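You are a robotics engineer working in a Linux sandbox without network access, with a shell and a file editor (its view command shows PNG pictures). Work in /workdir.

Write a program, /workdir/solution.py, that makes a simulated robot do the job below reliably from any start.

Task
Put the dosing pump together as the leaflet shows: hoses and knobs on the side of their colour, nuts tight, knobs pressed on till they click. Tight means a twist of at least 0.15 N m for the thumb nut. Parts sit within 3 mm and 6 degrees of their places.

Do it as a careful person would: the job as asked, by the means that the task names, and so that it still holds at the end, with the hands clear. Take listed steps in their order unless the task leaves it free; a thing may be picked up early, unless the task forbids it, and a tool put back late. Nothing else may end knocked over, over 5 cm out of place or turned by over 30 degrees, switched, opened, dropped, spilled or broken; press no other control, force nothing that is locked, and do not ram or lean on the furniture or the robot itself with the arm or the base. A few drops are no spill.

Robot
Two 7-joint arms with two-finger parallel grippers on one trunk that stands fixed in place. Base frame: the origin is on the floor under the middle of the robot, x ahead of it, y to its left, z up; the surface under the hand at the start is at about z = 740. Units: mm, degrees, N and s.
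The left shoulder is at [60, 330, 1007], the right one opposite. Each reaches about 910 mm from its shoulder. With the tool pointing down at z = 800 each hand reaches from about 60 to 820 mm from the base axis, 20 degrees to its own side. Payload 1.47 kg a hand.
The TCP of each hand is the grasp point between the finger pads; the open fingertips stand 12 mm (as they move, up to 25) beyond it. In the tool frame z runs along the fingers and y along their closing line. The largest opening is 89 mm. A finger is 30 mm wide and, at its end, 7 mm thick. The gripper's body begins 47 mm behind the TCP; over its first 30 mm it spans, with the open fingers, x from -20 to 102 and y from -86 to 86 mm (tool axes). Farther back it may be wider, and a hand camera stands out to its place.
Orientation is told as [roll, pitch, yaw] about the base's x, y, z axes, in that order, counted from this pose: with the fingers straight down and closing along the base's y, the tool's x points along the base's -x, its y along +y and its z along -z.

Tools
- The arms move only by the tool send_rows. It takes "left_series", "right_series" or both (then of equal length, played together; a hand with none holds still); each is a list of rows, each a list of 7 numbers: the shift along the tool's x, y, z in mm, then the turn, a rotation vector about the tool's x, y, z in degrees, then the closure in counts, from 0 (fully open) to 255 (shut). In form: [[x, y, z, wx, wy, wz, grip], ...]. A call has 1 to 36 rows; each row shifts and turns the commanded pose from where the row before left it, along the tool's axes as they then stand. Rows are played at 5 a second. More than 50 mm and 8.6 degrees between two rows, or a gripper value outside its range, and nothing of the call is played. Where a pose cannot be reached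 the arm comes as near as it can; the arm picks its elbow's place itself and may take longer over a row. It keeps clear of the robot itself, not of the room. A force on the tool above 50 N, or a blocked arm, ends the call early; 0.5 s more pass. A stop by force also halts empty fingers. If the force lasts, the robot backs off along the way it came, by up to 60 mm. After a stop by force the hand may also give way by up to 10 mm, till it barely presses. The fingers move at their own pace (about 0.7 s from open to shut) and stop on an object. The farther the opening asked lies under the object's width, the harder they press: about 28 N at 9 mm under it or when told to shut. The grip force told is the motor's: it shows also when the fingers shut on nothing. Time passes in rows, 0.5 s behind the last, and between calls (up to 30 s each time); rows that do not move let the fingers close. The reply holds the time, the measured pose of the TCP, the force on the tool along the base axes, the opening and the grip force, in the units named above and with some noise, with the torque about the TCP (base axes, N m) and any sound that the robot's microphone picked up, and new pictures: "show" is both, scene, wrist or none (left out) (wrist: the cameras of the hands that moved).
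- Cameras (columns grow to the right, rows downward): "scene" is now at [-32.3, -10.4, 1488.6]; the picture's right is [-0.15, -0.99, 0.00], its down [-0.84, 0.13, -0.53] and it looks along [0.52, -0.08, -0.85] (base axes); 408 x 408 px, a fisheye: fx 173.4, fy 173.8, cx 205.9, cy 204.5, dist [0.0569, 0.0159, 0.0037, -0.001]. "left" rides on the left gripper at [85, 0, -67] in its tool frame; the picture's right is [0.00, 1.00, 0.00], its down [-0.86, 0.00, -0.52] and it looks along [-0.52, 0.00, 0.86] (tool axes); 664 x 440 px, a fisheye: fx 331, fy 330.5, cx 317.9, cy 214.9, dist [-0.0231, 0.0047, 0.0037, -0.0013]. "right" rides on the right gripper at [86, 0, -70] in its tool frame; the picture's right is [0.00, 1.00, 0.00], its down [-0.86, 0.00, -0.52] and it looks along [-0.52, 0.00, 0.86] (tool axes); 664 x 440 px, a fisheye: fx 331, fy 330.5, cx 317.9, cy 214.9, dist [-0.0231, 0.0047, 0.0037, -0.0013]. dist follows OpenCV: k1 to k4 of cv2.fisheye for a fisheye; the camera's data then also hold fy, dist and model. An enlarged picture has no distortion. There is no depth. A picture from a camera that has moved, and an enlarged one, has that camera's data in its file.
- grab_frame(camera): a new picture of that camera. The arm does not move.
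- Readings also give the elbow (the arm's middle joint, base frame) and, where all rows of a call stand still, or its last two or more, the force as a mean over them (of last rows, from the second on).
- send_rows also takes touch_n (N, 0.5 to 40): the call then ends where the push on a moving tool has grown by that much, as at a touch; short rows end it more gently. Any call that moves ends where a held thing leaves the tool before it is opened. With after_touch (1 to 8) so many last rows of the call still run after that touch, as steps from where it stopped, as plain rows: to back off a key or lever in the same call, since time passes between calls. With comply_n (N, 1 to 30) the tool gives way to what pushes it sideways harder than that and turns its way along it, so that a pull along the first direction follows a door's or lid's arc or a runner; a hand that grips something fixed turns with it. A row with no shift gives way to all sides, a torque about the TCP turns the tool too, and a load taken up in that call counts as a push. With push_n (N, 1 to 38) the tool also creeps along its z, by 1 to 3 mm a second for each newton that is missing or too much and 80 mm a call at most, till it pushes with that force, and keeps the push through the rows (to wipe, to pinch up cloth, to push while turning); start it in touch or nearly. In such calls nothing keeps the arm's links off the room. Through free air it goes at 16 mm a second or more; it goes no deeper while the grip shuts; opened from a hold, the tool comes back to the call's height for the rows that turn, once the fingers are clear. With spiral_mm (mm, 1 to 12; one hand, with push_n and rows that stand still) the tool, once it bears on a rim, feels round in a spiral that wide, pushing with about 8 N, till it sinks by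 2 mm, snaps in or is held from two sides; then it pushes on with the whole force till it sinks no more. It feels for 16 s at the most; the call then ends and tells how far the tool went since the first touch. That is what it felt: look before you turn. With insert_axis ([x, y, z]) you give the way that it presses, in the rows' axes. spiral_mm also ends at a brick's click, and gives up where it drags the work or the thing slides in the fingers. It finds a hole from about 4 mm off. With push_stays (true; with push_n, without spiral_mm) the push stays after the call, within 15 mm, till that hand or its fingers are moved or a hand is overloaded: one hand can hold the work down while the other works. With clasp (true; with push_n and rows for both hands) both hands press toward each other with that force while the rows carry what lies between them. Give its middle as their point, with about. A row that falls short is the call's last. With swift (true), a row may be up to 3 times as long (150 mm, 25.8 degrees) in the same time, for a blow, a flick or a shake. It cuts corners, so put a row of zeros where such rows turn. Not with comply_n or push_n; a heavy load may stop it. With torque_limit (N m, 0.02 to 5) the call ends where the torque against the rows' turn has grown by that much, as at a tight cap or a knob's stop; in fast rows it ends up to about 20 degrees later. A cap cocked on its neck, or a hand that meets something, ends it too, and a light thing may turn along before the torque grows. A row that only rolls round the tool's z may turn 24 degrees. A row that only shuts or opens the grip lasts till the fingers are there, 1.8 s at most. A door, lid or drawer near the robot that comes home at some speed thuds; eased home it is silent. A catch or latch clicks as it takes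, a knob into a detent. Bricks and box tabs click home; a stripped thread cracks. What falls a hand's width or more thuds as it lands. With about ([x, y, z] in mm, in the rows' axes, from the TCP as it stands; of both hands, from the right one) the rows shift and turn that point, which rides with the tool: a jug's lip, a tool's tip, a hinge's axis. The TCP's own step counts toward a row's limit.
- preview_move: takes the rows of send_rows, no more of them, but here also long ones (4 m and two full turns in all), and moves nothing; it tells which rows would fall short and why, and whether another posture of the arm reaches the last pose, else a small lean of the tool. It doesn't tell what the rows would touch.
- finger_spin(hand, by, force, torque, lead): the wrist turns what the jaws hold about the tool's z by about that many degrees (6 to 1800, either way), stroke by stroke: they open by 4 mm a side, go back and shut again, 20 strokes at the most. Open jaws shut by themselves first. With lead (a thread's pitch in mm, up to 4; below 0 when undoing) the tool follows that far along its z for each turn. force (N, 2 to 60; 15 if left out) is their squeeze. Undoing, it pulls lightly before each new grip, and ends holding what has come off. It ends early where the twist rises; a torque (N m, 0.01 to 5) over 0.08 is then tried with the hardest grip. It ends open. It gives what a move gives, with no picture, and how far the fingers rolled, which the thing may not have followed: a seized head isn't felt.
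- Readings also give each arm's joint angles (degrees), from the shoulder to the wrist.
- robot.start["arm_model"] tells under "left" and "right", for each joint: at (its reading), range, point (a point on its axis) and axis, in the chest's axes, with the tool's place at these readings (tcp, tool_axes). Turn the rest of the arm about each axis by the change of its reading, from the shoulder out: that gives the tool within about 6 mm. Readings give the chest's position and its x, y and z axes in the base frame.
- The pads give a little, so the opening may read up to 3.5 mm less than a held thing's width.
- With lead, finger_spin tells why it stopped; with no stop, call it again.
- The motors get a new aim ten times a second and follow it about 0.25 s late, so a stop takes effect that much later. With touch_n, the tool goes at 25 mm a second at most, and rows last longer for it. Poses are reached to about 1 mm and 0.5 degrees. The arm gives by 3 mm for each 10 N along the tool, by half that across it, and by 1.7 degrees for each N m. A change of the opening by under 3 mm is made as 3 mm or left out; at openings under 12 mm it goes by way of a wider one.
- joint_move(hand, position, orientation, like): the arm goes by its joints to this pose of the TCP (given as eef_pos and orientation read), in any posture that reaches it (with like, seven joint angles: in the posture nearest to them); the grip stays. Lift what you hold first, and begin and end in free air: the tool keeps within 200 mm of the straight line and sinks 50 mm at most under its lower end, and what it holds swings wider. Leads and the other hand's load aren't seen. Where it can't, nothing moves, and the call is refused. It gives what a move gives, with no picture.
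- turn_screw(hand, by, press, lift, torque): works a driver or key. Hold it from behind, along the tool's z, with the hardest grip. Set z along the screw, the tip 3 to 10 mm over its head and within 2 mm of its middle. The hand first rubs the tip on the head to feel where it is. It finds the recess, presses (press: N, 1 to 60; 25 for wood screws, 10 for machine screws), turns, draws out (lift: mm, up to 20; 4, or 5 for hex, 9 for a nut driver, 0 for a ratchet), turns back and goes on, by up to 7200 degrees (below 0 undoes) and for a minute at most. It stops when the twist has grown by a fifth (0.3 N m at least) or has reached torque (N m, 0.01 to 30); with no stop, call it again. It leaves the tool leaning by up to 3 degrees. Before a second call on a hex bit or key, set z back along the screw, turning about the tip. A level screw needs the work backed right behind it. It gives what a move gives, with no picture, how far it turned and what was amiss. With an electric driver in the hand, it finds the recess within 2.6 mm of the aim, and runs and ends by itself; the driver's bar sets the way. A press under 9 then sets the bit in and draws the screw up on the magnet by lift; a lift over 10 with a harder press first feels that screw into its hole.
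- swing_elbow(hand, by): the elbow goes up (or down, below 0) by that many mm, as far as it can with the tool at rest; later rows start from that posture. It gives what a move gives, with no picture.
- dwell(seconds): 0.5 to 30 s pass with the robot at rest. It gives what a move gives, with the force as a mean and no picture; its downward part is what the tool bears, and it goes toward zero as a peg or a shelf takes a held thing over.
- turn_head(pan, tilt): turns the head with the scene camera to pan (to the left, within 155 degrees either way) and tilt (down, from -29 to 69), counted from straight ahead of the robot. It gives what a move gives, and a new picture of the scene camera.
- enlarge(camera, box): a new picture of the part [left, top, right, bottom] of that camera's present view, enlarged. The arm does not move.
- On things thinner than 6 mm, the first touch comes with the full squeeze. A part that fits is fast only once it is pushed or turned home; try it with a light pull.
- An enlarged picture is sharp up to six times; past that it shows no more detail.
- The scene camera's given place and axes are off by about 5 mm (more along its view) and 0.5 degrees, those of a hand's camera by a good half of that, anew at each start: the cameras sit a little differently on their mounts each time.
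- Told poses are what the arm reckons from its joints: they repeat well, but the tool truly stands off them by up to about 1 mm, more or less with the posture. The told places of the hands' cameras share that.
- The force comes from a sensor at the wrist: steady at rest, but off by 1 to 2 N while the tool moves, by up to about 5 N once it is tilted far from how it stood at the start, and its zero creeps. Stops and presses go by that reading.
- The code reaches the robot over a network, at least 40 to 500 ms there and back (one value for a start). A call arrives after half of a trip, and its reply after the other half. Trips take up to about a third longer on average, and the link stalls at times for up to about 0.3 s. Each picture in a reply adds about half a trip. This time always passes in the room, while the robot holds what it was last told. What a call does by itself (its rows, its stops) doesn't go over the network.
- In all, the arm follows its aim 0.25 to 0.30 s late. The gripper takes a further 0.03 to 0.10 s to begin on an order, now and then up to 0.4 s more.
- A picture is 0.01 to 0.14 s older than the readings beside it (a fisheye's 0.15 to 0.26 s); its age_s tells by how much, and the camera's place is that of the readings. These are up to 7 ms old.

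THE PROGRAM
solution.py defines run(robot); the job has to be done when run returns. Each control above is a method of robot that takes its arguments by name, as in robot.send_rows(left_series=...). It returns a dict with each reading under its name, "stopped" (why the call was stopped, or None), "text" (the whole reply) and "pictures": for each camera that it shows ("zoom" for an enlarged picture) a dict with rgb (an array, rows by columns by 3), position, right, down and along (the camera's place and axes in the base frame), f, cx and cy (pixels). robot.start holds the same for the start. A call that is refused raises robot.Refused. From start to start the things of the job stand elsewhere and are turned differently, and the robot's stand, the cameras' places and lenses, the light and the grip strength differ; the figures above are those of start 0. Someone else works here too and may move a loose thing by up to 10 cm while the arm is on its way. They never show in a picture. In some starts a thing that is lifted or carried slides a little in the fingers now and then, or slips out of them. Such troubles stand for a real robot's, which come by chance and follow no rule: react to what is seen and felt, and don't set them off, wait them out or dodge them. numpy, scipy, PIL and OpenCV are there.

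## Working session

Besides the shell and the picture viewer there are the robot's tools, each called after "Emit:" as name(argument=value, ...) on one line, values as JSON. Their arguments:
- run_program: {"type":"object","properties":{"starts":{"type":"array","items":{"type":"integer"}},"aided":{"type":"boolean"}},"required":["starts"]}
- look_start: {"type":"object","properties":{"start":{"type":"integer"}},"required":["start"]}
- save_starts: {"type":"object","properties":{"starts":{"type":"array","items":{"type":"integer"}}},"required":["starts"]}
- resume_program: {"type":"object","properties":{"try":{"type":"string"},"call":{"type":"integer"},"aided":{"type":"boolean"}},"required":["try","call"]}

Start 0 reads:
clock: 0.0
left_eef_pos: [347.7, 180.2, 1109.9]
left_orientation: [0.1, 0.0, 0.0]
left_wrist_force: [0.0, 0.0, 0.0]
left_wrist_torque: [0.0, 0.0, 0.0]
left_opening: 88.8
left_gripper_force: 0.0
left_joint angles: [52.0, -30.8, -17.2, 120.4, -8.8, 89.4, -142.8]
left_elbow: [6.1, 424.1, 1283.8]
right_eef_pos: [451.8, -100.1, 1037.8]
right_orientation: [0.0, 0.0, 0.0]
right_wrist_force: [0.0, 0.0, 0.0]
right_wrist_torque: [0.0, 0.0, 0.0]
right_opening: 88.8
right_gripper_force: 0.2
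right_joint angles: [30.4, -4.8, 0.0, 110.6, 0.0, 74.2, -149.6]
right_elbow: [84.1, -316.0, 1303.1]
chest position: [0.0, -0.1, 1006.9]
chest axes: [[1.0, 0.0, 0.0], [0.0, 1.0, 0.0], [0.0, 0.0, 1.0]]
head pan, tilt: [-8.5, 58.2]
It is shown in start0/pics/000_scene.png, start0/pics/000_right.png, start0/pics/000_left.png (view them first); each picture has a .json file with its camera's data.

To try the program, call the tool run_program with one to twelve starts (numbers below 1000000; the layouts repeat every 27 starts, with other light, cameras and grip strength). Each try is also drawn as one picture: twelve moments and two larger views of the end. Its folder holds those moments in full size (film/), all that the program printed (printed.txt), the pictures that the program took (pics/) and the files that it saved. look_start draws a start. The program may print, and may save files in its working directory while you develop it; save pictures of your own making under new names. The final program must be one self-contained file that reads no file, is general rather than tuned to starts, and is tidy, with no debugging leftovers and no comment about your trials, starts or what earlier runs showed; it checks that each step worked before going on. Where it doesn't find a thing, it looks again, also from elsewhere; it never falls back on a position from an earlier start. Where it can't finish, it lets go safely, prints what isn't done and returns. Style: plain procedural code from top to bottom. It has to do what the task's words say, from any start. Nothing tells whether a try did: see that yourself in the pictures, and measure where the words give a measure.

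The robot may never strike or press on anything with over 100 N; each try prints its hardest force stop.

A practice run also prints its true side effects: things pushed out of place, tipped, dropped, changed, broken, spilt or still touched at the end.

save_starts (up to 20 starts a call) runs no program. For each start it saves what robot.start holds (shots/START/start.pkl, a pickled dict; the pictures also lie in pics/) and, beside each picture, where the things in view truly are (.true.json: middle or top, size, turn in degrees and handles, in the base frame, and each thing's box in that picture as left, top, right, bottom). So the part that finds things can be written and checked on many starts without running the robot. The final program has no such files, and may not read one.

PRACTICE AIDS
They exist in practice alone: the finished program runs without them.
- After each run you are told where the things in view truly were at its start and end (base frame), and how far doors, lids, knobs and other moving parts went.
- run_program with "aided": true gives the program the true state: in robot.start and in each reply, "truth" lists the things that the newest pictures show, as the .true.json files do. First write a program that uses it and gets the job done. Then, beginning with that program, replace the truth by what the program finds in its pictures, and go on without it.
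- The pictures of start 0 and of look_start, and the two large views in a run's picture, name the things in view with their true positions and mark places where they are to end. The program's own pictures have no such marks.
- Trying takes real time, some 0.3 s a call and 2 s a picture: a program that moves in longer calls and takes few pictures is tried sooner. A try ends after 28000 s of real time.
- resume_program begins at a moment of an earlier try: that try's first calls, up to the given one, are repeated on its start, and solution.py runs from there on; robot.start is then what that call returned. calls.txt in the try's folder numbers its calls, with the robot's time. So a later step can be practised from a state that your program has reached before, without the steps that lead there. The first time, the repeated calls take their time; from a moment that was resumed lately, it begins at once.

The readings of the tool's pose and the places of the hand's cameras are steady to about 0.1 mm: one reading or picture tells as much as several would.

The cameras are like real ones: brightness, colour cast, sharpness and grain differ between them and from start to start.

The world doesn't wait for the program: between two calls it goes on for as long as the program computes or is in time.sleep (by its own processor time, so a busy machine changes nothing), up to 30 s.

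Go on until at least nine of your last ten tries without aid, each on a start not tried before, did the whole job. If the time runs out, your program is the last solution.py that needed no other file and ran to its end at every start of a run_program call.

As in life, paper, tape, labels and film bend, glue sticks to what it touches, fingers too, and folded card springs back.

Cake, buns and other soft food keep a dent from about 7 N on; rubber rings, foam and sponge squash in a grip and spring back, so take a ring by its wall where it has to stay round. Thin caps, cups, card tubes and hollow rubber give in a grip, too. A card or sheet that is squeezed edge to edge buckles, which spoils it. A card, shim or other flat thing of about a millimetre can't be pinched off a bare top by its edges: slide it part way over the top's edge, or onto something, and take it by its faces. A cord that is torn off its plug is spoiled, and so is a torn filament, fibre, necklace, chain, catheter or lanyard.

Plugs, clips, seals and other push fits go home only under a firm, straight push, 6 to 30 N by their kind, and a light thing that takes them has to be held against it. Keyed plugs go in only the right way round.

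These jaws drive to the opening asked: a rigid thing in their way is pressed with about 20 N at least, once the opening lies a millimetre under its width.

```bash
cd /workdir; ls -laR . | head -50; for f in start0/pics/*.json; do echo $f; cat $f; echo; done
```

```text
.:
total 16
drwxr-xr-x  4 agent agent 4096 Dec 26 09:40 .
drwxr-xr-x 22 root  root  4096 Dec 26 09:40 ..
drwxr-xr-x  2 agent agent 4096 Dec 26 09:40 pics
drwxr-xr-x  3 agent agent 4096 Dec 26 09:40 start0

./pics:
total 8
drwxr-xr-x 2 agent agent 4096 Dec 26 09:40 .
drwxr-xr-x 4 agent agent 4096 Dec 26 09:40 ..

./start0:
total 12
drwxr-xr-x 3 agent agent 4096 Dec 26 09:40 .
drwxr-xr-x 4 agent agent 4096 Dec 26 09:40 ..
drwxr-xr-x 2 agent agent 4096 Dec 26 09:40 pics

./start0/pics:
total 972
drwxr-xr-x 2 agent agent   4096 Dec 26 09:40 .
drwxr-xr-x 3 agent agent   4096 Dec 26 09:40 ..
-rw-r--r-- 1 agent agent    270 Jan  1  1970 000_left.json
-rw-r--r-- 1 agent agent 378788 Jan  1  1970 000_left.png
-rw-r--r-- 1 agent agent    271 Jan  1  1970 000_right.json
-rw-r--r-- 1 agent agent 340471 Jan  1  1970 000_right.png
-rw-r--r-- 1 agent agent    271 Jan  1  1970 000_scene.json
-rw-r--r-- 1 agent agent 246489 Jan  1  1970 000_scene.png
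start0/pics/000_left.json
{"position": [263.5, 180.3, 1176.8], "right": [0.0006, 1.0, 0.0013], "down": [0.8559, -0.0013, 0.5171], "along": [0.5171, 0.0009, -0.8559], "f": 331.0, "cx": 317.9, "cy": 214.9, "fy": 330.5, "dist": [-0.0231, 0.0047, 0.0037, -0.0013], "model": "fisheye", "age_s": 0.189}
start0/pics/000_right.json
{"position": [365.4, -100.0, 1108.3], "right": [-0.0003, 1.0, -0.0004], "down": [0.8559, 0.0005, 0.517], "along": [0.517, -0.0002, -0.8559], "f": 331.0, "cx": 317.9, "cy": 214.9, "fy": 330.5, "dist": [-0.0231, 0.0047, 0.0037, -0.0013], "model": "fisheye", "age_s": 0.211}
start0/pics/000_scene.json
{"position": [-32.3, -10.4, 1488.6], "right": [-0.1471, -0.9891, 0.0], "down": [-0.841, 0.1251, -0.5264], "along": [0.5206, -0.0774, -0.8503], "f": 173.4, "cx": 205.9, "cy": 204.5, "fy": 173.8, "dist": [0.0569, 0.0159, 0.0037, -0.001], "model": "fisheye", "age_s": 0.168}
```

View /workdir/start0/pics/000_scene.png

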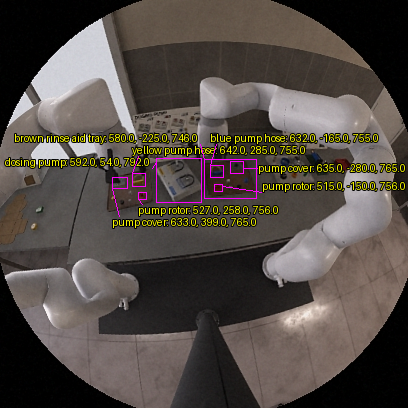

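View /workdir/start0/pics/000_right.png

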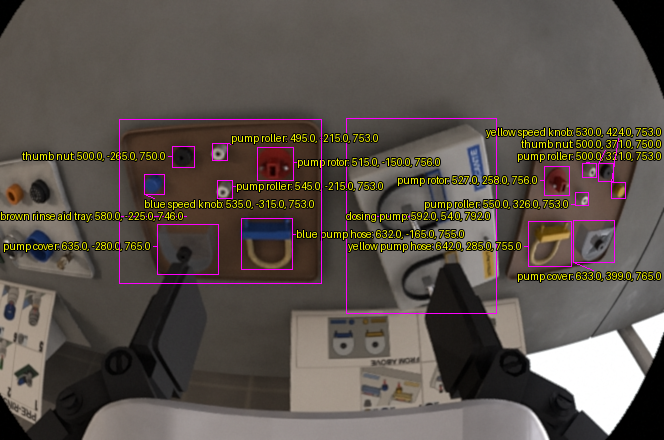

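View /workdir/start0/pics/000_left.png

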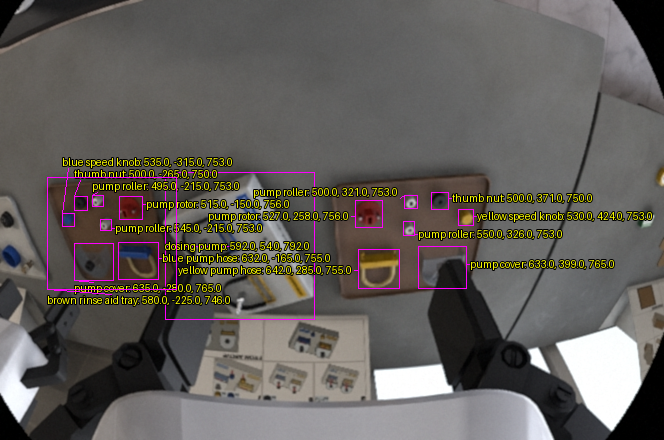

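Emit:
save_starts(starts=[0,1,2,3,4,5,6,7,8,9,10,11,12,13,14,15,16,17,18,19])

```text
shots/0: start.pkl, pics/000_scene.true.json, pics/000_right.true.json, pics/000_left.true.json
shots/1: start.pkl, pics/000_scene.true.json, pics/000_right.true.json, pics/000_left.true.json
shots/2: start.pkl, pics/000_scene.true.json, pics/000_right.true.json, pics/000_left.true.json
shots/3: start.pkl, pics/000_scene.true.json, pics/000_right.true.json, pics/000_left.true.json
shots/4: start.pkl, pics/000_scene.true.json, pics/000_right.true.json, pics/000_left.true.json
shots/5: start.pkl, pics/000_scene.true.json, pics/000_right.true.json, pics/000_left.true.json
shots/6: start.pkl, pics/000_scene.true.json, pics/000_right.true.json, pics/000_left.true.json
shots/7: start.pkl, pics/000_scene.true.json, pics/000_right.true.json, pics/000_left.true.json
shots/8: start.pkl, pics/000_scene.true.json, pics/000_right.true.json, pics/000_left.true.json
shots/9: start.pkl, pics/000_scene.true.json, pics/000_right.true.json, pics/000_left.true.json
shots/10: start.pkl, pics/000_scene.true.json, pics/000_right.true.json, pics/000_left.true.json
shots/11: start.pkl, pics/000_scene.true.json, pics/000_right.true.json, pics/000_left.true.json
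shots/12: start.pkl, pics/000_scene.true.json, pics/000_right.true.json, pics/000_left.true.json
shots/13: start.pkl, pics/000_scene.true.json, pics/000_right.true.json, pics/000_left.true.json
shots/14: start.pkl, pics/000_scene.true.json, pics/000_right.true.json, pics/000_left.true.json
shots/15: start.pkl, pics/000_scene.true.json, pics/000_right.true.json, pics/000_left.true.json
shots/16: start.pkl, pics/000_scene.true.json, pics/000_right.true.json, pics/000_left.true.json
shots/17: start.pkl, pics/000_scene.true.json, pics/000_right.true.json, pics/000_left.true.json
shots/18: start.pkl, pics/000_scene.true.json, pics/000_right.true.json, pics/000_left.true.json
shots/19: start.pkl, pics/000_scene.true.json, pics/000_right.true.json, pics/000_left.true.json
```

Emit:
look_start(start=1)

```text
clock: 0.0
left_eef_pos: [444.5, 675.1, 1002.2]
left_orientation: [0.1, -0.1, 0.2]
left_wrist_force: [0.0, 0.0, 0.0]
left_wrist_torque: [0.0, 0.0, 0.0]
left_opening: 88.8
left_gripper_force: 0.2
left_joint angles: [-38.5, 7.7, -3.6, 101.8, 0.5, 70.3, 137.9]
left_elbow: [129.0, 389.0, 1290.1]
right_eef_pos: [347.4, -608.9, 1006.7]
right_orientation: [0.0, 0.0, 0.0]
right_wrist_force: [0.0, 0.0, 0.0]
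right_wrist_torque: [0.0, 0.0, 0.0]
right_opening: 88.8
right_gripper_force: 0.1
right_joint angles: [-40.0, -14.6, -3.8, 125.6, -1.0, 69.0, 136.7]
right_elbow: [40.1, -318.1, 1304.0]
chest position: [-0.0, -0.1, 1007.0]
chest axes: [[1.0, 0.0004, 0.0], [-0.0004, 1.0, 0.0], [0.0, 0.0, 1.0]]
head pan, tilt: [-18.3, 51.7]
pictures: runs/002_start1/pics/000_scene.png, runs/002_start1/pics/000_right.png, runs/002_start1/pics/000_left.png
```

```bash
cd /workdir; cat shots/0/pics/000_right.true.json; echo; cat shots/0/pics/000_scene.true.json; echo; python3 -c "
import pickle
d=pickle.load(open('shots/0/start.pkl','rb'))
for k,v in d.items():
    if k=='pictures':
        for c,p in v.items(): print(c,{a:(b if a!='rgb' else b.shape) for a,b in p.items()})
    else: print(k,':',v)
"; nproc; free -g; python3 -V; pip list 2>/dev/null
```

```text
{"time_s": 0.0, "things": [{"name": "dosing pump", "centre": [592.0, 54.0, 792.0], "size": [230.0, 160.0, 104.0], "yaw": -157.0, "tilt": 0, "foot_top_z": [740.0, 844.0], "box": [346, 118, 496, 313]}, {"name": "pump rotor", "centre": [527.0, 258.0, 756.0], "size": [43.0, 43.0, 24.0], "yaw": -84.0, "tilt": 0, "foot_top_z": [744.0, 768.0], "box": [544, 166, 569, 195]}, {"name": "pump roller", "centre": [500.0, 321.0, 753.0], "size": [15.0, 15.0, 18.0], "yaw": -84.0, "tilt": 0, "foot_top_z": [744.0, 762.0], "box": [582, 163, 596, 177]}, {"name": "pump roller", "centre": [550.0, 326.0, 753.0], "size": [15.0, 15.0, 18.0], "yaw": -84.0, "tilt": 0, "foot_top_z": [744.0, 762.0], "box": [575, 192, 588, 205]}, {"name": "yellow pump hose", "centre": [642.0, 285.0, 755.0], "size": [65.0, 91.0, 26.0], "yaw": -84.0, "tilt": 0, "foot_top_z": [742.0, 768.0], "box": [528, 221, 571, 266]}, {"name": "pump cover", "centre": [633.0, 399.0, 765.0], "size": [78.0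, 68.0, 42.0], "yaw": -84.0, "tilt": 0, "foot_top_z": [744.0, 786.0], "box": [573, 220, 614, 262]}, {"name": "pump rotor", "centre": [515.0, -150.0, 756.0], "size": [43.0, 43.0, 24.0], "yaw": -90.0, "tilt": 0, "foot_top_z": [744.0, 768.0], "box": [257, 147, 293, 180]}, {"name": "pump roller", "centre": [495.0, -215.0, 753.0], "size": [15.0, 15.0, 18.0], "yaw": -90.0, "tilt": 0, "foot_top_z": [744.0, 762.0], "box": [212, 143, 227, 160]}, {"name": "pump roller", "centre": [545.0, -215.0, 753.0], "size": [15.0, 15.0, 18.0], "yaw": -90.0, "tilt": 0, "foot_top_z": [744.0, 762.0], "box": [217, 180, 232, 198]}, {"name": "blue pump hose", "centre": [632.0, -165.0, 755.0], "size": [65.0, 91.0, 26.0], "yaw": -90.0, "tilt": 0, "foot_top_z": [742.0, 768.0], "box": [241, 218, 292, 269]}, {"name": "pump cover", "centre": [635.0, -280.0, 765.0], "size": [78.0, 68.0, 42.0], "yaw": -90.0, "tilt": 0, "foot_top_z": [744.0, 786.0], "box": [157, 224, 218, 274]}, {"name": "thumb nut", "centre": [500.0, 371.0, 750.0], "size": [25.0, 25.0, 13.0], "yaw": -84.0, "tilt": 0, "foot_top_z": [744.0, 757.0], "box": [598, 163, 613, 181]}, {"name": "yellow speed knob", "centre": [530.0, 424.0, 753.0], "size": [22.0, 22.0, 18.0], "yaw": -84.0, "tilt": 0, "foot_top_z": [744.0, 762.0], "box": [611, 182, 625, 198]}, {"name": "thumb nut", "centre": [500.0, -265.0, 750.0], "size": [25.0, 25.0, 13.0], "yaw": -90.0, "tilt": 0, "foot_top_z": [744.0, 757.0], "box": [172, 146, 194, 167]}, {"name": "blue speed knob", "centre": [535.0, -315.0, 753.0], "size": [22.0, 22.0, 18.0], "yaw": -90.0, "tilt": 0, "foot_top_z": [744.0, 762.0], "box": [144, 174, 164, 194]}, {"name": "brown rinse aid tray", "centre": [580.0, -225.0, 746.0], "size": [260.0, 240.0, 13.0], "yaw": -90.0, "tilt": 0, "foot_top_z": [740.0, 753.0], "box":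 [119, 119, 321, 283]}]}
{"time_s": 0.0, "things": [{"name": "dosing pump", "centre": [592.0, 54.0, 792.0], "size": [230.0, 160.0, 104.0], "yaw": -157.0, "tilt": 0, "foot_top_z": [740.0, 844.0], "box": [156, 158, 201, 202]}, {"name": "pump rotor", "centre": [527.0, 258.0, 756.0], "size": [43.0, 43.0, 24.0], "yaw": -84.0, "tilt": 0, "foot_top_z": [744.0, 768.0], "box": [138, 192, 146, 199]}, {"name": "pump roller", "centre": [500.0, 321.0, 753.0], "size": [15.0, 15.0, 18.0], "yaw": -84.0, "tilt": 0, "foot_top_z": [744.0, 762.0]}, {"name": "pump roller", "centre": [550.0, 326.0, 753.0], "size": [15.0, 15.0, 18.0], "yaw": -84.0, "tilt": 0, "foot_top_z": [744.0, 762.0]}, {"name": "yellow pump hose", "centre": [642.0, 285.0, 755.0], "size": [65.0, 91.0, 26.0], "yaw": -84.0, "tilt": 0, "foot_top_z": [742.0, 768.0], "box": [132, 173, 145, 186]}, {"name": "pump cover", "centre": [633.0, 399.0, 765.0], "size": [78.0, 68.0, 42.0], "yaw": -84.0, "tilt": 0, "foot_top_z": [744.0, 786.0], "box": [112, 177, 127, 188]}, {"name": "pump rotor", "centre": [515.0, -150.0, 756.0], "size": [43.0, 43.0, 24.0], "yaw": -90.0, "tilt": 0, "foot_top_z": [744.0, 768.0], "box": [214, 184, 222, 191]}, {"name": "pump roller", "centre": [495.0, -215.0, 753.0], "size": [15.0, 15.0, 18.0], "yaw": -90.0, "tilt": 0, "foot_top_z": [744.0, 762.0]}, {"name": "pump roller", "centre": [545.0, -215.0, 753.0], "size": [15.0, 15.0, 18.0], "yaw": -90.0, "tilt": 0, "foot_top_z": [744.0, 762.0]}, {"name": "blue pump hose", "centre": [632.0, -165.0, 755.0], "size": [65.0, 91.0, 26.0], "yaw": -90.0, "tilt": 0, "foot_top_z": [742.0, 768.0], "box": [210, 165, 223, 177]}, {"name": "pump cover", "centre": [635.0, -280.0, 765.0], "size": [78.0, 68.0, 42.0], "yaw": -90.0, "tilt": 0, "foot_top_z": [744.0, 786.0], "box": [230,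 161, 243, 173]}, {"name": "thumb nut", "centre": [500.0, 371.0, 750.0], "size": [25.0, 25.0, 13.0], "yaw": -84.0, "tilt": 0, "foot_top_z": [744.0, 757.0]}, {"name": "yellow speed knob", "centre": [530.0, 424.0, 753.0], "size": [22.0, 22.0, 18.0], "yaw": -84.0, "tilt": 0, "foot_top_z": [744.0, 762.0]}, {"name": "thumb nut", "centre": [500.0, -265.0, 750.0], "size": [25.0, 25.0, 13.0], "yaw": -90.0, "tilt": 0, "foot_top_z": [744.0, 757.0]}, {"name": "blue speed knob", "centre": [535.0, -315.0, 753.0], "size": [22.0, 22.0, 18.0], "yaw": -90.0, "tilt": 0, "foot_top_z": [744.0, 762.0]}, {"name": "brown rinse aid tray", "centre": [580.0, -225.0, 746.0], "size": [260.0, 240.0, 13.0], "yaw": -90.0, "tilt": 0, "foot_top_z": [740.0, 753.0], "box": [204, 159, 256, 198]}]}
stopped : None
text : clock: 0.0
left_eef_pos: [347.7, 180.2, 1109.9]
left_orientation: [0.1, 0.0, 0.0]
left_wrist_force: [0.0, 0.0, 0.0]
left_wrist_torque: [0.0, 0.0, 0.0]
left_opening: 88.8
left_gripper_force: 0.0
left_joint angles: [52.0, -30.8, -17.2, 120.4, -8.8, 89.4, -142.8]
left_elbow: [6.1, 424.1, 1283.8]
right_eef_pos: [451.8, -100.1, 1037.8]
right_orientation: [0.0, 0.0, 0.0]
right_wrist_force: [0.0, 0.0, 0.0]
right_wrist_torque: [0.0, 0.0, 0.0]
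right_opening: 88.8
right_gripper_force: 0.2
right_joint angles: [30.4, -4.8, 0.0, 110.6, 0.0, 74.2, -149.6]
right_elbow: [84.1, -316.0, 1303.1]
chest position: [0.0, -0.1, 1006.9]
chest axes: [[1.0, 0.0, 0.0], [0.0, 1.0, 0.0], [0.0, 0.0, 1.0]]
head pan, tilt: [-8.5, 58.2]
clock : 0.0
left_eef_pos : [347.7, 180.2, 1109.9]
left_orientation : [0.1, 0.0, 0.0]
left_wrist_force : [0.0, 0.0, 0.0]
left_wrist_torque : [0.0, 0.0, 0.0]
left_opening : 88.8
left_gripper_force : 0.0
left_joint angles : [52.0, -30.8, -17.2, 120.4, -8.8, 89.4, -142.8]
left_elbow : [6.1, 424.1, 1283.8]
right_eef_pos : [451.8, -100.1, 1037.8]
right_orientation : [0.0, 0.0, 0.0]
right_wrist_force : [0.0, 0.0, 0.0]
right_wrist_torque : [0.0, 0.0, 0.0]
right_opening : 88.8
right_gripper_force : 0.2
right_joint angles : [30.4, -4.8, 0.0, 110.6, 0.0, 74.2, -149.6]
right_elbow : [84.1, -316.0, 1303.1]
chest position : [0.0, -0.1, 1006.9]
chest axes : [[1.0, 0.0, 0.0], [0.0, 1.0, 0.0], [0.0, 0.0, 1.0]]
head pan, tilt : [-8.5, 58.2]
scene {'position': array([ -32.3,  -10.4, 1488.6]), 'right': array([-0.1471, -0.9891,  0.    ]), 'down': array([-0.841 ,  0.1251, -0.5264]), 'along': array([ 0.5206, -0.0774, -0.8503]), 'f': 173.4, 'cx': 205.9, 'cy': 204.5, 'fy': 173.8, 'dist': array([ 0.0569,  0.0159,  0.0037, -0.001 ]), 'model': 'fisheye', 'age_s': 0.168, 'rgb': (408, 408, 3)}
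right {'position': array([ 365.4, -100. , 1108.3]), 'right': array([-3.e-04,  1.e+00, -4.e-04]), 'down': array([8.559e-01, 5.000e-04, 5.170e-01]), 'along': array([ 5.170e-01, -2.000e-04, -8.559e-01]), 'f': 331.0, 'cx': 317.9, 'cy': 214.9, 'fy': 330.5, 'dist': array([-0.0231,  0.0047,  0.0037, -0.0013]), 'model': 'fisheye', 'age_s': 0.211, 'rgb': (440, 664, 3)}
left {'position': array([ 263.5,  180.3, 1176.8]), 'right': array([6.0e-04, 1.0e+00, 1.3e-03]), 'down': array([ 0.8559, -0.0013,  0.5171]), 'along': array([ 0.5171,  0.0009, -0.8559]), 'f': 331.0, 'cx': 317.9, 'cy': 214.9, 'fy': 330.5, 'dist': array([-0.0231,  0.0047,  0.0037, -0.0013]), 'model': 'fisheye', 'age_s': 0.189, 'rgb': (440, 664, 3)}
arm_model : {'left': {'at': [52.02, -30.82, -17.23, 120.36, -8.82, 89.4, -142.83], 'range': [[-175.0, 175.0], [-116.0, 118.0], [-175.0, 175.0], [-3.0, 181.0], [-175.0, 175.0], [-95.0, 178.0], [-175.0, 175.0]], 'point': [[60.0, 330.0, 0.0], [60.0, 330.0, 0.0], [-32.4, 448.3, 251.6], [6.4, 424.0, 277.3], [287.0, 225.7, 349.9], [287.0, 225.7, 349.9], [347.5, 179.9, 252.8]], 'axis': [[0.0, 0.0, -1.0], [0.7882, 0.6154, 0.0], [0.3153, -0.4038, -0.8588], [0.5963, 0.7883, -0.1518], [-0.7964, 0.6047, 0.0118], [0.6047, 0.7964, 0.0016], [0.0001, -0.0021, 1.0]], 'slides': [False, False, False, False, False, False, False], 'tcp': [347.5, 180.2, 103.0], 'tool_axes': [[-1.0, 0.0008, 0.0001], [0.0008, 1.0, 0.0021], [-0.0001, 0.0021, -1.0]]}, 'right': {'at': [30.42, -4.81, -0.01, 110.64, 0.0, 74.18, -149.59], 'range': [[-175.0, 175.0], [-116.0, 118.0], [-175.0, 175.0], [-3.0, 181.0], [-175.0, 175.0], [-95.0, 178.0], [-175.0, 175.0]], 'point': [[60.0, -330.0, 0.0], [60.0, -330.0, 0.0], [38.8, -342.4, 292.0], [83.9, -316.0, 296.4], [386.3, -138.5, 277.5], [386.3, -138.5, 277.5], [451.9, -100.0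, 180.5]], 'axis': [[0.0, 0.0, 1.0], [-0.5063, 0.8624, 0.0], [-0.0723, -0.0425, 0.9965], [-0.5062, 0.8624, 0.0], [0.8297, 0.487, -0.2728], [-0.5062, 0.8624, 0.0], [-0.0002, -0.0001, -1.0]], 'slides': [False, False, False, False, False, False, False], 'tcp': [451.8, -100.0, 30.7], 'tool_axes': [[-1.0, 0.0, 0.0002], [0.0, 1.0, -0.0001], [-0.0002, -0.0001, -1.0]]}}
2
               total        used        free      shared  buff/cache   available
Mem:               3           0           3           0           0           3
Swap:              0           0           0
Python 3.13.15
```

View /workdir/runs/002_start1/pics/000_scene.png

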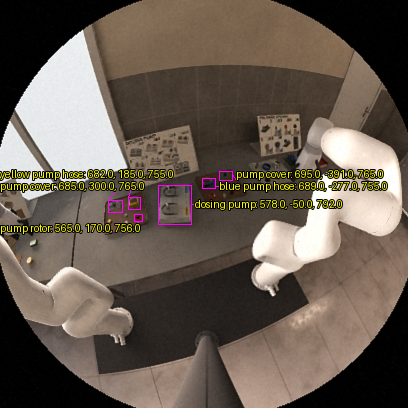

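```bash
cd /workdir; cat > tab.py <<'E'
import json,glob,pickle,sys,os
for s in sorted(int(x) for x in os.listdir('shots')):
    th={}
    for f in glob.glob(f'shots/{s}/pics/*.true.json'):
        for t in json.load(open(f))['things']:
            th[(t['name'],tuple(t['centre']))]=t
    d=pickle.load(open(f'shots/{s}/start.pkl','rb'))
    print('==',s,d['left_eef_pos'],d['left_orientation'],d['right_eef_pos'],d['right_orientation'],d['head pan, tilt'], d['chest position'])
    print('   '+'; '.join(f"{k[0].replace('pump ','')} {t['centre'][0]:.0f},{t['centre'][1]:.0f},{t['centre'][2]:.0f}/{t['yaw']:.0f}" for k,t in sorted(th.items()) if 'roller' not in k[0] and 'nut' not in k[0] and 'cover' not in k[0] and 'knob' not in k[0]))
E
python3 tab.py; python3 -c "
import cv2,scipy,numpy,PIL;print(cv2.__version__,scipy.__version__,numpy.__version__,PIL.__version__)
import matplotlib"
```

```text
== 0 [347.7, 180.2, 1109.9] [0.1, 0.0, 0.0] [451.8, -100.1, 1037.8] [0.0, 0.0, 0.0] [-8.5, 58.2] [0.0, -0.1, 1006.9]
   blue hose 632,-165,755/-90; brown rinse aid tray 580,-225,746/-90; dosing pump 592,54,792/-157; rotor 515,-150,756/-90; rotor 527,258,756/-84; yellow hose 642,285,755/-84
== 1 [444.5, 675.1, 1002.2] [0.1, -0.1, 0.2] [347.4, -608.9, 1006.7] [0.0, 0.0, 0.0] [-18.3, 51.7] [-0.0, -0.1, 1007.0]
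   blue hose 689,-277,755/-88; dosing pump 578,-50,792/-14; rotor 565,170,756/-90; rotor 571,-265,756/-88; spray rose 590,-655,754/-90; yellow hose 682,185,755/-90
== 2 [441.5, 139.0, 1018.4] [0.0, 0.0, 0.0] [421.6, -190.3, 1020.4] [0.0, 0.0, 0.0] [3.3, 49.9] [-0.1, 0.0, 1007.0]
   blue hose 682,-315,755/-90; brown detergent tray 637,196,746/-85; dosing pump 596,-93,792/-10; rotor 565,-300,756/-90; rotor 578,116,756/-85; yellow hose 694,141,755/-85
== 3 [373.1, 119.3, 1081.1] [0.0, 0.0, 0.0] [437.1, -151.3, 1048.8] [0.0, -0.1, 0.1] [0.2, 48.8] [0.1, 0.0, 1007.0]
   blue hose 632,-265,755/-90; brown rinse aid tray 580,-325,746/-90; dosing pump 596,-46,792/78; rotor 515,-250,756/-90; rotor 518,173,756/-88; yellow hose 635,193,755/-88
== 4 [436.4, 153.4, 1020.4] [0.0, 0.0, -0.1] [360.8, -152.1, 1104.6] [0.0, 0.0, 0.0] [12.1, 58.6] [0.1, -0.0, 1007.0]
   blue hose 632,-265,755/-90; brown detergent tray 580,245,746/-90; dosing pump 540,-33,792/86; rotor 515,-250,756/-90; rotor 515,170,756/-90; yellow hose 632,185,755/-90
== 5 [405.5, 223.2, 1049.9] [0.0, 0.0, 0.0] [434.6, -158.9, 1025.2] [0.0, 0.0, 0.1] [10.5, 45.5] [-0.1, 0.1, 1007.1]
   blue hose 632,-215,755/-90; brown rinse aid tray 580,-275,746/-90; dosing pump 544,-37,792/-6; rotor 513,230,756/-92; rotor 515,-200,756/-90; yellow hose 630,241,755/-92
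== 6 [427.2, 178.4, 1052.8] [0.0, 0.0, 0.1] [418.1, -199.4, 1019.3] [0.0, -0.1, 0.0] [1.1, 55.9] [-0.1, -0.1, 1007.2]
   blue hose 632,-315,755/-90; brown detergent tray 581,203,746/-89; dosing pump 574,-87,792/-89; rotor 515,-300,756/-90; rotor 517,128,756/-89; yellow hose 634,144,755/-89
== 7 [375.5, 576.8, 1072.5] [0.0, -0.1, 0.0] [417.1, -201.2, 1078.3] [-0.1, -0.1, 0.0] [-2.1, 45.9] [-0.1, 0.2, 1007.1]
   blue hose 733,-320,755/-85; dosing pump 664,-85,792/102; rotor 615,-315,756/-85; rotor 615,120,756/-90; yellow hose 732,135,755/-90
== 8 [391.2, 555.3, 1076.0] [0.0, 0.0, 0.0] [308.6, -644.8, 1044.0] [-0.1, 0.0, 0.0] [4.9, 53.5] [-0.1, -0.1, 1007.1]
   blue hose 732,-365,755/-90; dosing pump 686,-145,792/-88; rotor 615,-350,756/-90; rotor 617,80,756/-91; yellow hose 735,93,755/-91
== 9 [426.6, 179.7, 1010.4] [0.0, 0.0, 0.1] [520.0, -322.3, 1029.0] [0.0, 0.1, 0.0] [4.0, 61.3] [0.1, -0.1, 1006.9]
   blue hose 732,-315,755/-90; brown rinse aid tray 680,-375,746/-90; dosing pump 612,-92,792/-41; rotor 615,-300,756/-90; rotor 615,120,756/-90; yellow hose 732,135,755/-90
== 10 [367.9, 134.2, 1097.8] [0.0, 0.0, 0.1] [422.1, -189.8, 1068.4] [0.0, 0.0, 0.0] [-4.9, 49.3] [-0.1, 0.1, 1006.9]
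   blue hose 682,-315,755/-90; brown rinse aid tray 630,-375,746/-90; dosing pump 571,-88,792/-180; rotor 565,-300,756/-90; rotor 570,120,756/-90; yellow hose 688,135,755/-90
== 11 [425.2, 183.2, 1083.5] [0.0, 0.0, 0.0] [354.9, -166.1, 1107.5] [0.0, -0.1, 0.0] [0.9, 57.5] [0.1, 0.0, 1007.0]
   blue hose 641,-277,755/-99; brown detergent tray 579,244,746/-80; dosing pump 499,-37,792/-164; rotor 527,-244,756/-99; rotor 529,159,756/-80; yellow hose 642,194,755/-80
== 12 [425.8, 181.9, 1042.4] [-0.1, -0.1, 0.1] [437.5, -260.3, 1055.9] [0.0, 0.0, -0.1] [-27.7, 43.8] [-0.1, -0.1, 1007.0]
   blue hose 786,-315,755/-86; brown detergent tray 730,195,746/-90; dosing pump 733,-89,792/-92; rotor 665,120,756/-90; rotor 667,-309,756/-86; yellow hose 782,135,755/-90
== 13 [375.8, 109.1, 1081.5] [0.0, 0.0, 0.0] [364.4, -142.8, 1101.9] [0.0, -0.1, 0.1] [7.1, 57.7] [0.0, -0.1, 1006.8]
   blue hose 639,-273,755/-96; brown detergent tray 580,245,746/-90; dosing pump 561,-56,792/166; rotor 515,170,756/-90; rotor 524,-246,756/-96; yellow hose 632,185,755/-90
== 14 [433.2, 163.0, 1013.5] [0.0, 0.0, 0.1] [401.9, -229.9, 1076.1] [0.0, -0.1, 0.1] [-0.6, 51.1] [-0.1, -0.1, 1006.8]
   blue hose 640,-331,755/-100; brown detergent tray 580,195,746/-90; dosing pump 511,-89,792/-19; rotor 515,120,756/-90; rotor 527,-296,756/-100; yellow hose 632,135,755/-90
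== 15 [451.0, 241.0, 1029.1] [0.1, 0.1, 0.0] [443.6, -132.8, 1001.3] [-0.1, 0.0, 0.0] [-6.5, 55.0] [-0.2, 0.1, 1006.9]
   blue hose 679,-226,755/-87; brown detergent tray 630,295,746/-90; dosing pump 652,11,792/29; rotor 562,-216,756/-87; rotor 565,220,756/-90; yellow hose 682,235,755/-90
== 16 [422.1, 189.0, 1067.6] [0.1, -0.1, -0.2] [430.3, -170.2, 1033.7] [-0.2, 0.0, 0.1] [-7.7, 53.4] [-0.1, -0.2, 1007.0]
   blue hose 646,-245,755/-99; brown rinse aid tray 585,-296,746/-99; dosing pump 541,-14,792/161; rotor 525,221,756/-85; rotor 533,-212,756/-99; yellow hose 641,245,755/-85
== 17 [441.6, 139.2, 1019.6] [0.0, 0.0, 0.1] [398.0, -236.3, 1043.2] [0.0, 0.0, 0.0] [-0.2, 47.6] [0.0, 0.0, 1007.0]
   blue hose 677,-322,755/-86; brown detergent tray 631,198,746/-91; dosing pump 591,-80,792/16; rotor 559,-314,756/-86; rotor 565,125,756/-91; yellow hose 682,137,755/-91
== 18 [409.2, 216.1, 1047.2] [0.0, 0.0, -0.1] [352.6, -603.5, 1102.6] [0.0, 0.0, 0.0] [12.4, 57.7] [0.1, -0.0, 1007.1]
   blue hose 732,-265,755/-90; brown detergent tray 685,254,746/-98; dosing pump 697,-44,792/-103; rotor 611,188,756/-98; rotor 615,-250,756/-90; yellow hose 729,188,755/-98
== 19 [454.3, 89.1, 1047.0] [0.0, 0.0, 0.1] [407.0, -220.0, 1047.6] [0.0, 0.0, 0.1] [-15.2, 62.1] [0.0, -0.0, 1006.8]
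   blue hose 692,-392,755/-99; brown detergent tray 637,153,746/-93; dosing pump 591,-146,792/164; rotor 568,81,756/-93; rotor 578,-359,756/-99; yellow hose 686,90,755/-93
4.12.0 1.16.1 2.3.5 12.3.0Traceback (most recent call last):
  File "<string>", line 3, in <module>
    import matplotlib
ModuleNotFoundError: No module named 'matplotlib'
```

Emit:
save_starts(starts=[20,21,22,23,24,25,26,27,28,29])

```text
shots/20: start.pkl, pics/000_scene.true.json, pics/000_right.true.json, pics/000_left.true.json
shots/21: start.pkl, pics/000_scene.true.json, pics/000_right.true.json, pics/000_left.true.json
shots/22: start.pkl, pics/000_scene.true.json, pics/000_right.true.json, pics/000_left.true.json
shots/23: start.pkl, pics/000_scene.true.json, pics/000_right.true.json, pics/000_left.true.json
shots/24: start.pkl, pics/000_scene.true.json, pics/000_right.true.json, pics/000_left.true.json
shots/25: start.pkl, pics/000_scene.true.json, pics/000_right.true.json, pics/000_left.true.json
shots/26: start.pkl, pics/000_scene.true.json, pics/000_right.true.json, pics/000_left.true.json
shots/27: start.pkl, pics/000_scene.true.json, pics/000_right.true.json, pics/000_left.true.json
shots/28: start.pkl, pics/000_scene.true.json, pics/000_right.true.json, pics/000_left.true.json
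shots/29: start.pkl, pics/000_scene.true.json, pics/000_right.true.json, pics/000_left.true.json
```

```bash
cd /workdir; python3 tab.py | tail -20; cat > solution.py <<'E'
import numpy as np, pickle
def run(robot):
    s=robot.start
    r=robot.turn_head(pan=0,tilt=35)
    print(r['text'])
    for box in ([140,110,270,240],[150,140,220,210],[195,140,265,210]):
        r=robot.enlarge(camera='scene',box=box)
    print(r['text'])
    print({k:v for k,v in r['pictures']['zoom'].items() if k!='rgb'}, r['pictures']['zoom']['rgb'].shape)
    r=robot.enlarge(camera='right',box=[340,110,510,320])
    print({k:v for k,v in r['pictures']['zoom'].items() if k!='rgb'}, r['pictures']['zoom']['rgb'].shape)
    r=robot.enlarge(camera='right',box=[120,110,330,290])
    r=robot.enlarge(camera='left',box=[190,300,380,410])
    print(r.keys())
E
```

```text
== 20 [430.7, 169.9, 1039.6] [0.0, 0.0, 0.0] [521.5, -322.0, 1036.1] [0.1, -0.1, 0.0] [11.1, 46.5] [-0.1, 0.1, 1007.1]
   blue hose 628,-312,755/-85; brown rinse aid tray 582,-377,746/-85; dosing pump 510,-88,792/-82; rotor 510,-309,756/-85; rotor 519,126,756/-92; yellow hose 637,138,755/-92
== 21 [404.7, 225.0, 1099.6] [0.0, -0.1, 0.1] [377.5, -105.1, 1096.3] [0.0, 0.0, 0.0] [-7.0, 58.0] [0.1, -0.0, 1007.1]
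   blue hose 638,-180,755/-91; brown detergent tray 585,347,746/-84; dosing pump 534,53,792/174; rotor 521,-162,756/-91; rotor 528,266,756/-84; yellow hose 643,293,755/-84
== 22 [385.9, 256.1, 1085.4] [-0.1, -0.3, 0.1] [447.4, -120.0, 1007.2] [0.0, 0.0, 0.0] [7.5, 57.2] [0.2, -0.0, 1006.9]
   blue hose 682,-165,755/-90; brown rinse aid tray 630,-225,746/-90; dosing pump 567,51,792/76; rotor 561,281,756/-94; rotor 565,-150,756/-90; yellow hose 679,288,755/-94
== 23 [396.9, 238.1, 1108.9] [0.0, -0.1, 0.0] [381.6, -85.7, 1064.6] [0.0, 0.1, 0.2] [2.0, 48.7] [-0.0, -0.2, 1007.1]
   blue hose 682,-215,755/-90; brown detergent tray 634,316,746/-84; dosing pump 592,7,792/-56; rotor 565,-200,756/-90; rotor 577,235,756/-84; yellow hose 692,261,755/-84
== 24 [407.3, 220.0, 1032.2] [0.0, 0.0, 0.1] [442.4, -136.4, 1015.8] [0.0, -0.1, 0.1] [-18.2, 46.3] [-0.2, -0.1, 1007.1]
   blue hose 683,-218,755/-85; brown rinse aid tray 637,-283,746/-85; dosing pump 565,2,792/27; rotor 565,-215,756/-85; rotor 578,228,756/-84; yellow hose 693,256,755/-84
== 25 [383.1, 258.9, 1068.3] [0.0, 0.0, 0.0] [482.7, -626.9, 1021.1] [0.0, 0.0, 0.0] [-10.2, 56.7] [0.2, -0.1, 1007.0]
   blue hose 786,-177,755/-93; dosing pump 669,69,792/31; new cartridge 685,-710,764/-90; rotor 665,270,756/-90; rotor 670,-155,756/-93; yellow hose 782,285,755/-90
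== 26 [452.1, 98.7, 1008.2] [0.0, 0.0, -0.1] [398.2, -236.0, 1041.4] [0.0, -0.1, 0.0] [5.4, 59.8] [0.0, 0.1, 1007.1]
   blue hose 632,-315,755/-90; brown detergent tray 580,195,746/-90; dosing pump 572,-108,792/-87; rotor 515,-300,756/-90; rotor 515,120,756/-90; yellow hose 632,135,755/-90
== 27 [474.3, 335.0, 1012.9] [0.0, 0.0, 0.0] [377.6, -104.5, 1104.0] [0.0, 0.0, 0.0] [5.1, 51.9] [-0.1, 0.0, 1006.9]
   blue hose 632,-165,755/-90; brown detergent tray 584,339,746/-84; dosing pump 592,54,792/-157; rotor 515,-150,756/-90; rotor 527,258,756/-84; yellow hose 642,285,755/-84
== 28 [370.1, 125.9, 1108.4] [-0.1, 0.1, 0.0] [416.7, -201.6, 1022.4] [0.0, 0.0, 0.1] [-6.1, 59.7] [0.0, -0.0, 1007.0]
   blue hose 689,-277,755/-88; brown rinse aid tray 638,-338,746/-88; dosing pump 578,-50,792/-14; rotor 565,170,756/-90; rotor 571,-265,756/-88; yellow hose 682,185,755/-90
== 29 [447.5, 117.2, 1056.7] [0.0, 0.1, 0.0] [540.3, -341.6, 1008.3] [0.0, -0.1, 0.1] [-18.9, 68.8] [-0.1, 0.0, 1007.0]
   blue hose 682,-315,755/-90; brown rinse aid tray 630,-375,746/-90; dosing pump 596,-93,792/-10; rotor 565,-300,756/-90; rotor 578,115,756/-85; yellow hose 694,140,755/-85
```

Emit:
run_program(starts=[0], aided=true)

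```text
start 0: the program ran to its end; ended at 5 s after 7 calls; force stops 0; side effects: none; picture: runs/004_start0/film.png
truly, at the start (base frame, mm): dosing pump middle [592.0, 54.0, 792.0], turned -157.0 degrees; pump rotor middle [527.0, 258.0, 756.0], turned -84.0 degrees; pump roller middle [500.0, 321.0, 753.0], turned -84.0 degrees; pump roller middle [550.0, 326.0, 753.0], turned -84.0 degrees; yellow pump hose middle [642.0, 285.0, 755.0], turned -84.0 degrees; pump cover middle [633.0, 399.0, 765.0], turned -84.0 degrees; pump rotor middle [515.0, -150.0, 756.0], turned -90.0 degrees; pump roller middle [495.0, -215.0, 753.0], turned -90.0 degrees; pump roller middle [545.0, -215.0, 753.0], turned -90.0 degrees; blue pump hose middle [632.0, -165.0, 755.0], turned -90.0 degrees; pump cover middle [635.0, -280.0, 765.0], turned -90.0 degrees; thumb nut middle [500.0, 371.0, 750.0], turned -84.0 degrees; yellow speed knob middle [530.0, 424.0, 753.0], turned -84.0 degrees; thumb nut middle [500.0, -265.0, 750.0], turned -90.0 degrees; blue speed knob middle [535.0, -315.0, 753.0], turned -90.0 degrees; brown rinse aid tray middle [580.0, -225.0, 746.0], turned -90.0 degrees
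truly, at the end (base frame, mm): dosing pump middle [592.0, 54.0, 792.0], turned -157.0 degrees; pump rotor middle [527.0, 258.0, 756.0], turned -84.0 degrees; pump roller middle [500.0, 321.0, 753.0], turned -84.0 degrees; pump roller middle [550.0, 326.0, 753.0], turned -84.0 degrees; yellow pump hose middle [642.0, 285.0, 755.0], turned -84.0 degrees; pump cover middle [633.0, 399.0, 765.0], turned -84.0 degrees; pump rotor middle [515.0, -150.0, 756.0], turned -90.0 degrees; pump roller middle [495.0, -215.0, 753.0], turned -90.0 degrees; pump roller middle [545.0, -215.0, 753.0], turned -90.0 degrees; blue pump hose middle [632.0, -165.0, 755.0], turned -90.0 degrees; pump cover middle [635.0, -280.0, 765.0], turned -90.0 degrees; thumb nut middle [500.0, 371.0, 750.0], turned -84.0 degrees; yellow speed knob middle [530.0, 424.0, 753.0], turned -84.0 degrees; thumb nut middle [500.0, -265.0, 750.0], turned -90.0 degrees; blue speed knob middle [535.0, -315.0, 753.0], turned -90.0 degrees; brown rinse aid tray middle [580.0, -225.0, 746.0], turned -90.0 degrees
clock: 1.4
left_eef_pos: [347.7, 180.3, 1109.8]
left_orientation: [0.1, 0.0, 0.0]
left_wrist_force: [0.0, 0.0, 0.0]
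left_wrist_torque: [0.0, 0.0, 0.0]
left_opening: 88.8
left_gripper_force: 0.1
left_joint angles: [52.0, -30.8, -17.2, 120.4, -8.8, 89.4, -142.8]
left_elbow: [6.1, 424.1, 1283.8]
right_eef_pos: [451.8, -100.1, 1037.8]
right_orientation: [0.0, 0.0, 0.0]
right_wrist_force: [0.0, 0.0, -0.1]
right_wrist_torque: [0.0, 0.0, 0.0]
right_opening: 88.8
right_gripper_force: 0.0
right_joint angles: [30.4, -4.8, 0.0, 110.6, 0.0, 74.2, -149.6]
right_elbow: [84.1, -316.0, 1303.1]
chest position: [0.0, -0.1, 1006.9]
chest axes: [[1.0, 0.0, 0.0], [0.0, 1.0, 0.0], [0.0, 0.0, 1.0]]
head pan, tilt: [0.0, 35.0]
5.44 times; it has an f, cx and cy of its own
{'position': array([ -11. ,   -0. , 1521.9]), 'right': array([-1.e-04, -1.e+00,  0.e+00]), 'down': array([-0.5729,  0.    , -0.8196]), 'along': array([ 8.196e-01, -1.000e-04, -5.729e-01]), 'f': 943.9, 'cx': 61.8, 'cy': 376.5, 'age_s': 0.177} (408, 408, 3)
{'position': array([ 365.4, -100. , 1108.3]), 'right': array([-3.e-04,  1.e+00, -5.e-04]), 'down': array([8.559e-01, 5.000e-04, 5.171e-01]), 'along': array([ 5.171e-01, -2.000e-04, -8.559e-01]), 'f': 877.3, 'cx': -0.9, 'cy': 331.4, 'age_s': 0.213} (664, 664, 3)
dict_keys(['stopped', 'text', '2.90 times; it has an f, cx and cy of its own', 'truth', 'pictures'])
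```

```bash
cd /workdir; ls -R runs/004_start0; cat runs/004_start0/calls.txt
```

```text
runs/004_start0:
calls.txt
film
film.png
pics
printed.txt
solution.py

runs/004_start0/film:
00_0s.png
01_0s.png
02_0s.png
03_1s.png
04_1s.png
05_1s.png
06_1s.png
07_1s.png
08_1s.png
09_5s.png
10_5s.png
11_5s.png

runs/004_start0/pics:
000_left.json
000_left.png
000_right.json
000_right.png
000_scene.json
000_scene.png
001_scene.json
001_scene.png
002_zoom.json
002_zoom.png
003_zoom.json
003_zoom.png
004_zoom.json
004_zoom.png
005_zoom.json
005_zoom.png
006_zoom.json
006_zoom.png
007_zoom.json
007_zoom.png
1 1.4 s turn_head
2 1.9 s enlarge
3 2.4 s enlarge
4 2.8 s enlarge
5 3.3 s enlarge
6 3.7 s enlarge
7 4.2 s enlarge
```

View /workdir/runs/004_start0/film.png

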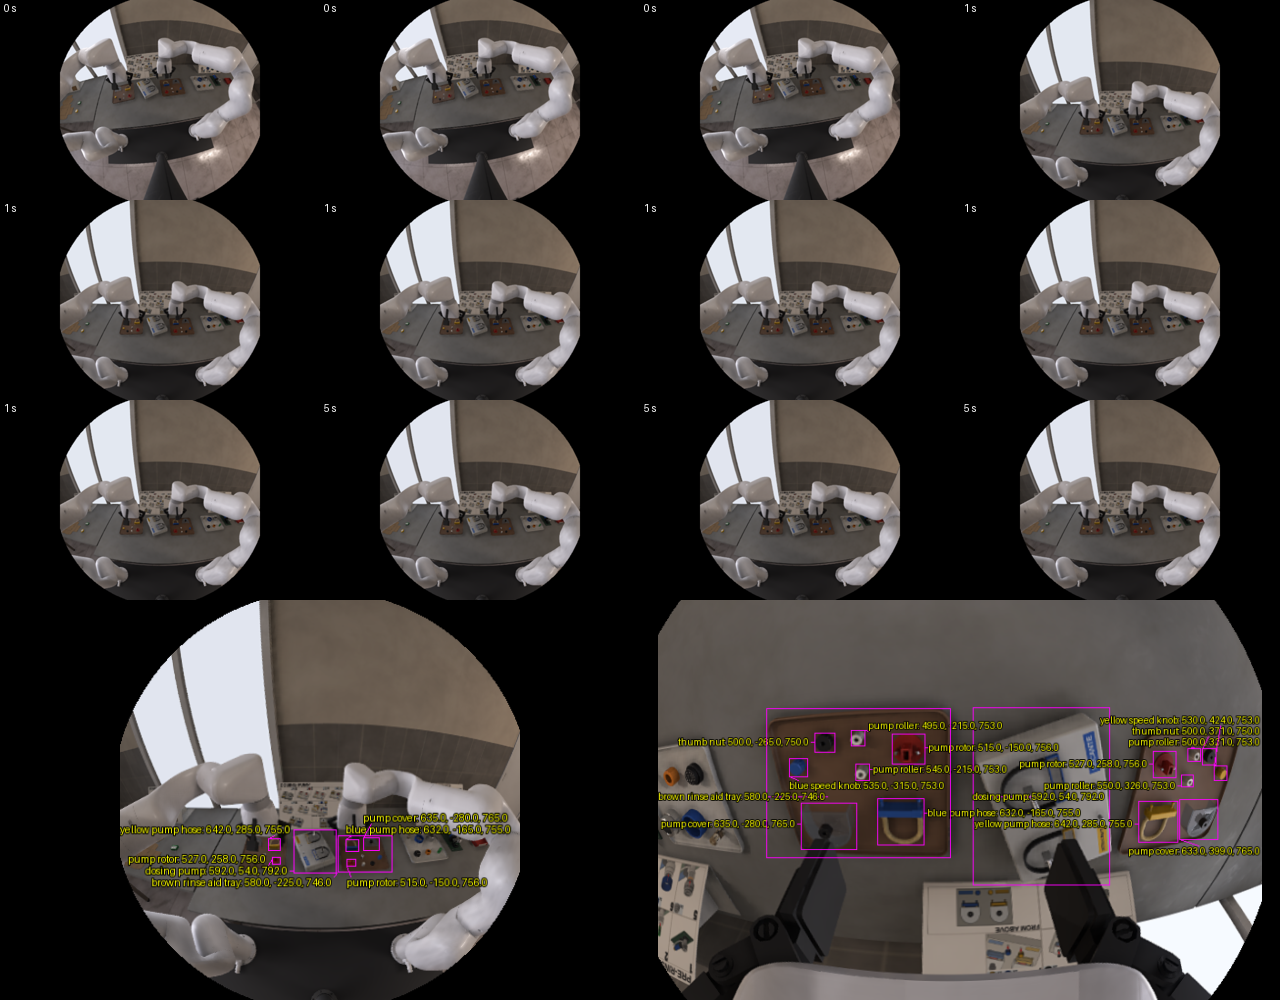

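```bash
cd /workdir; python3 -c "
from PIL import Image
d='runs/004_start0/pics/'
im=Image.new('RGB',(1328,1328))
im.paste(Image.open(d+'002_zoom.png').resize((664,664)),(0,0))
im.paste(Image.open(d+'005_zoom.png'),(664,0))
im.paste(Image.open(d+'006_zoom.png'),(0,664))
im.paste(Image.open(d+'007_zoom.png').rotate(180),(664,664))
im.save('v.png')"
```

```text
(no output)
```

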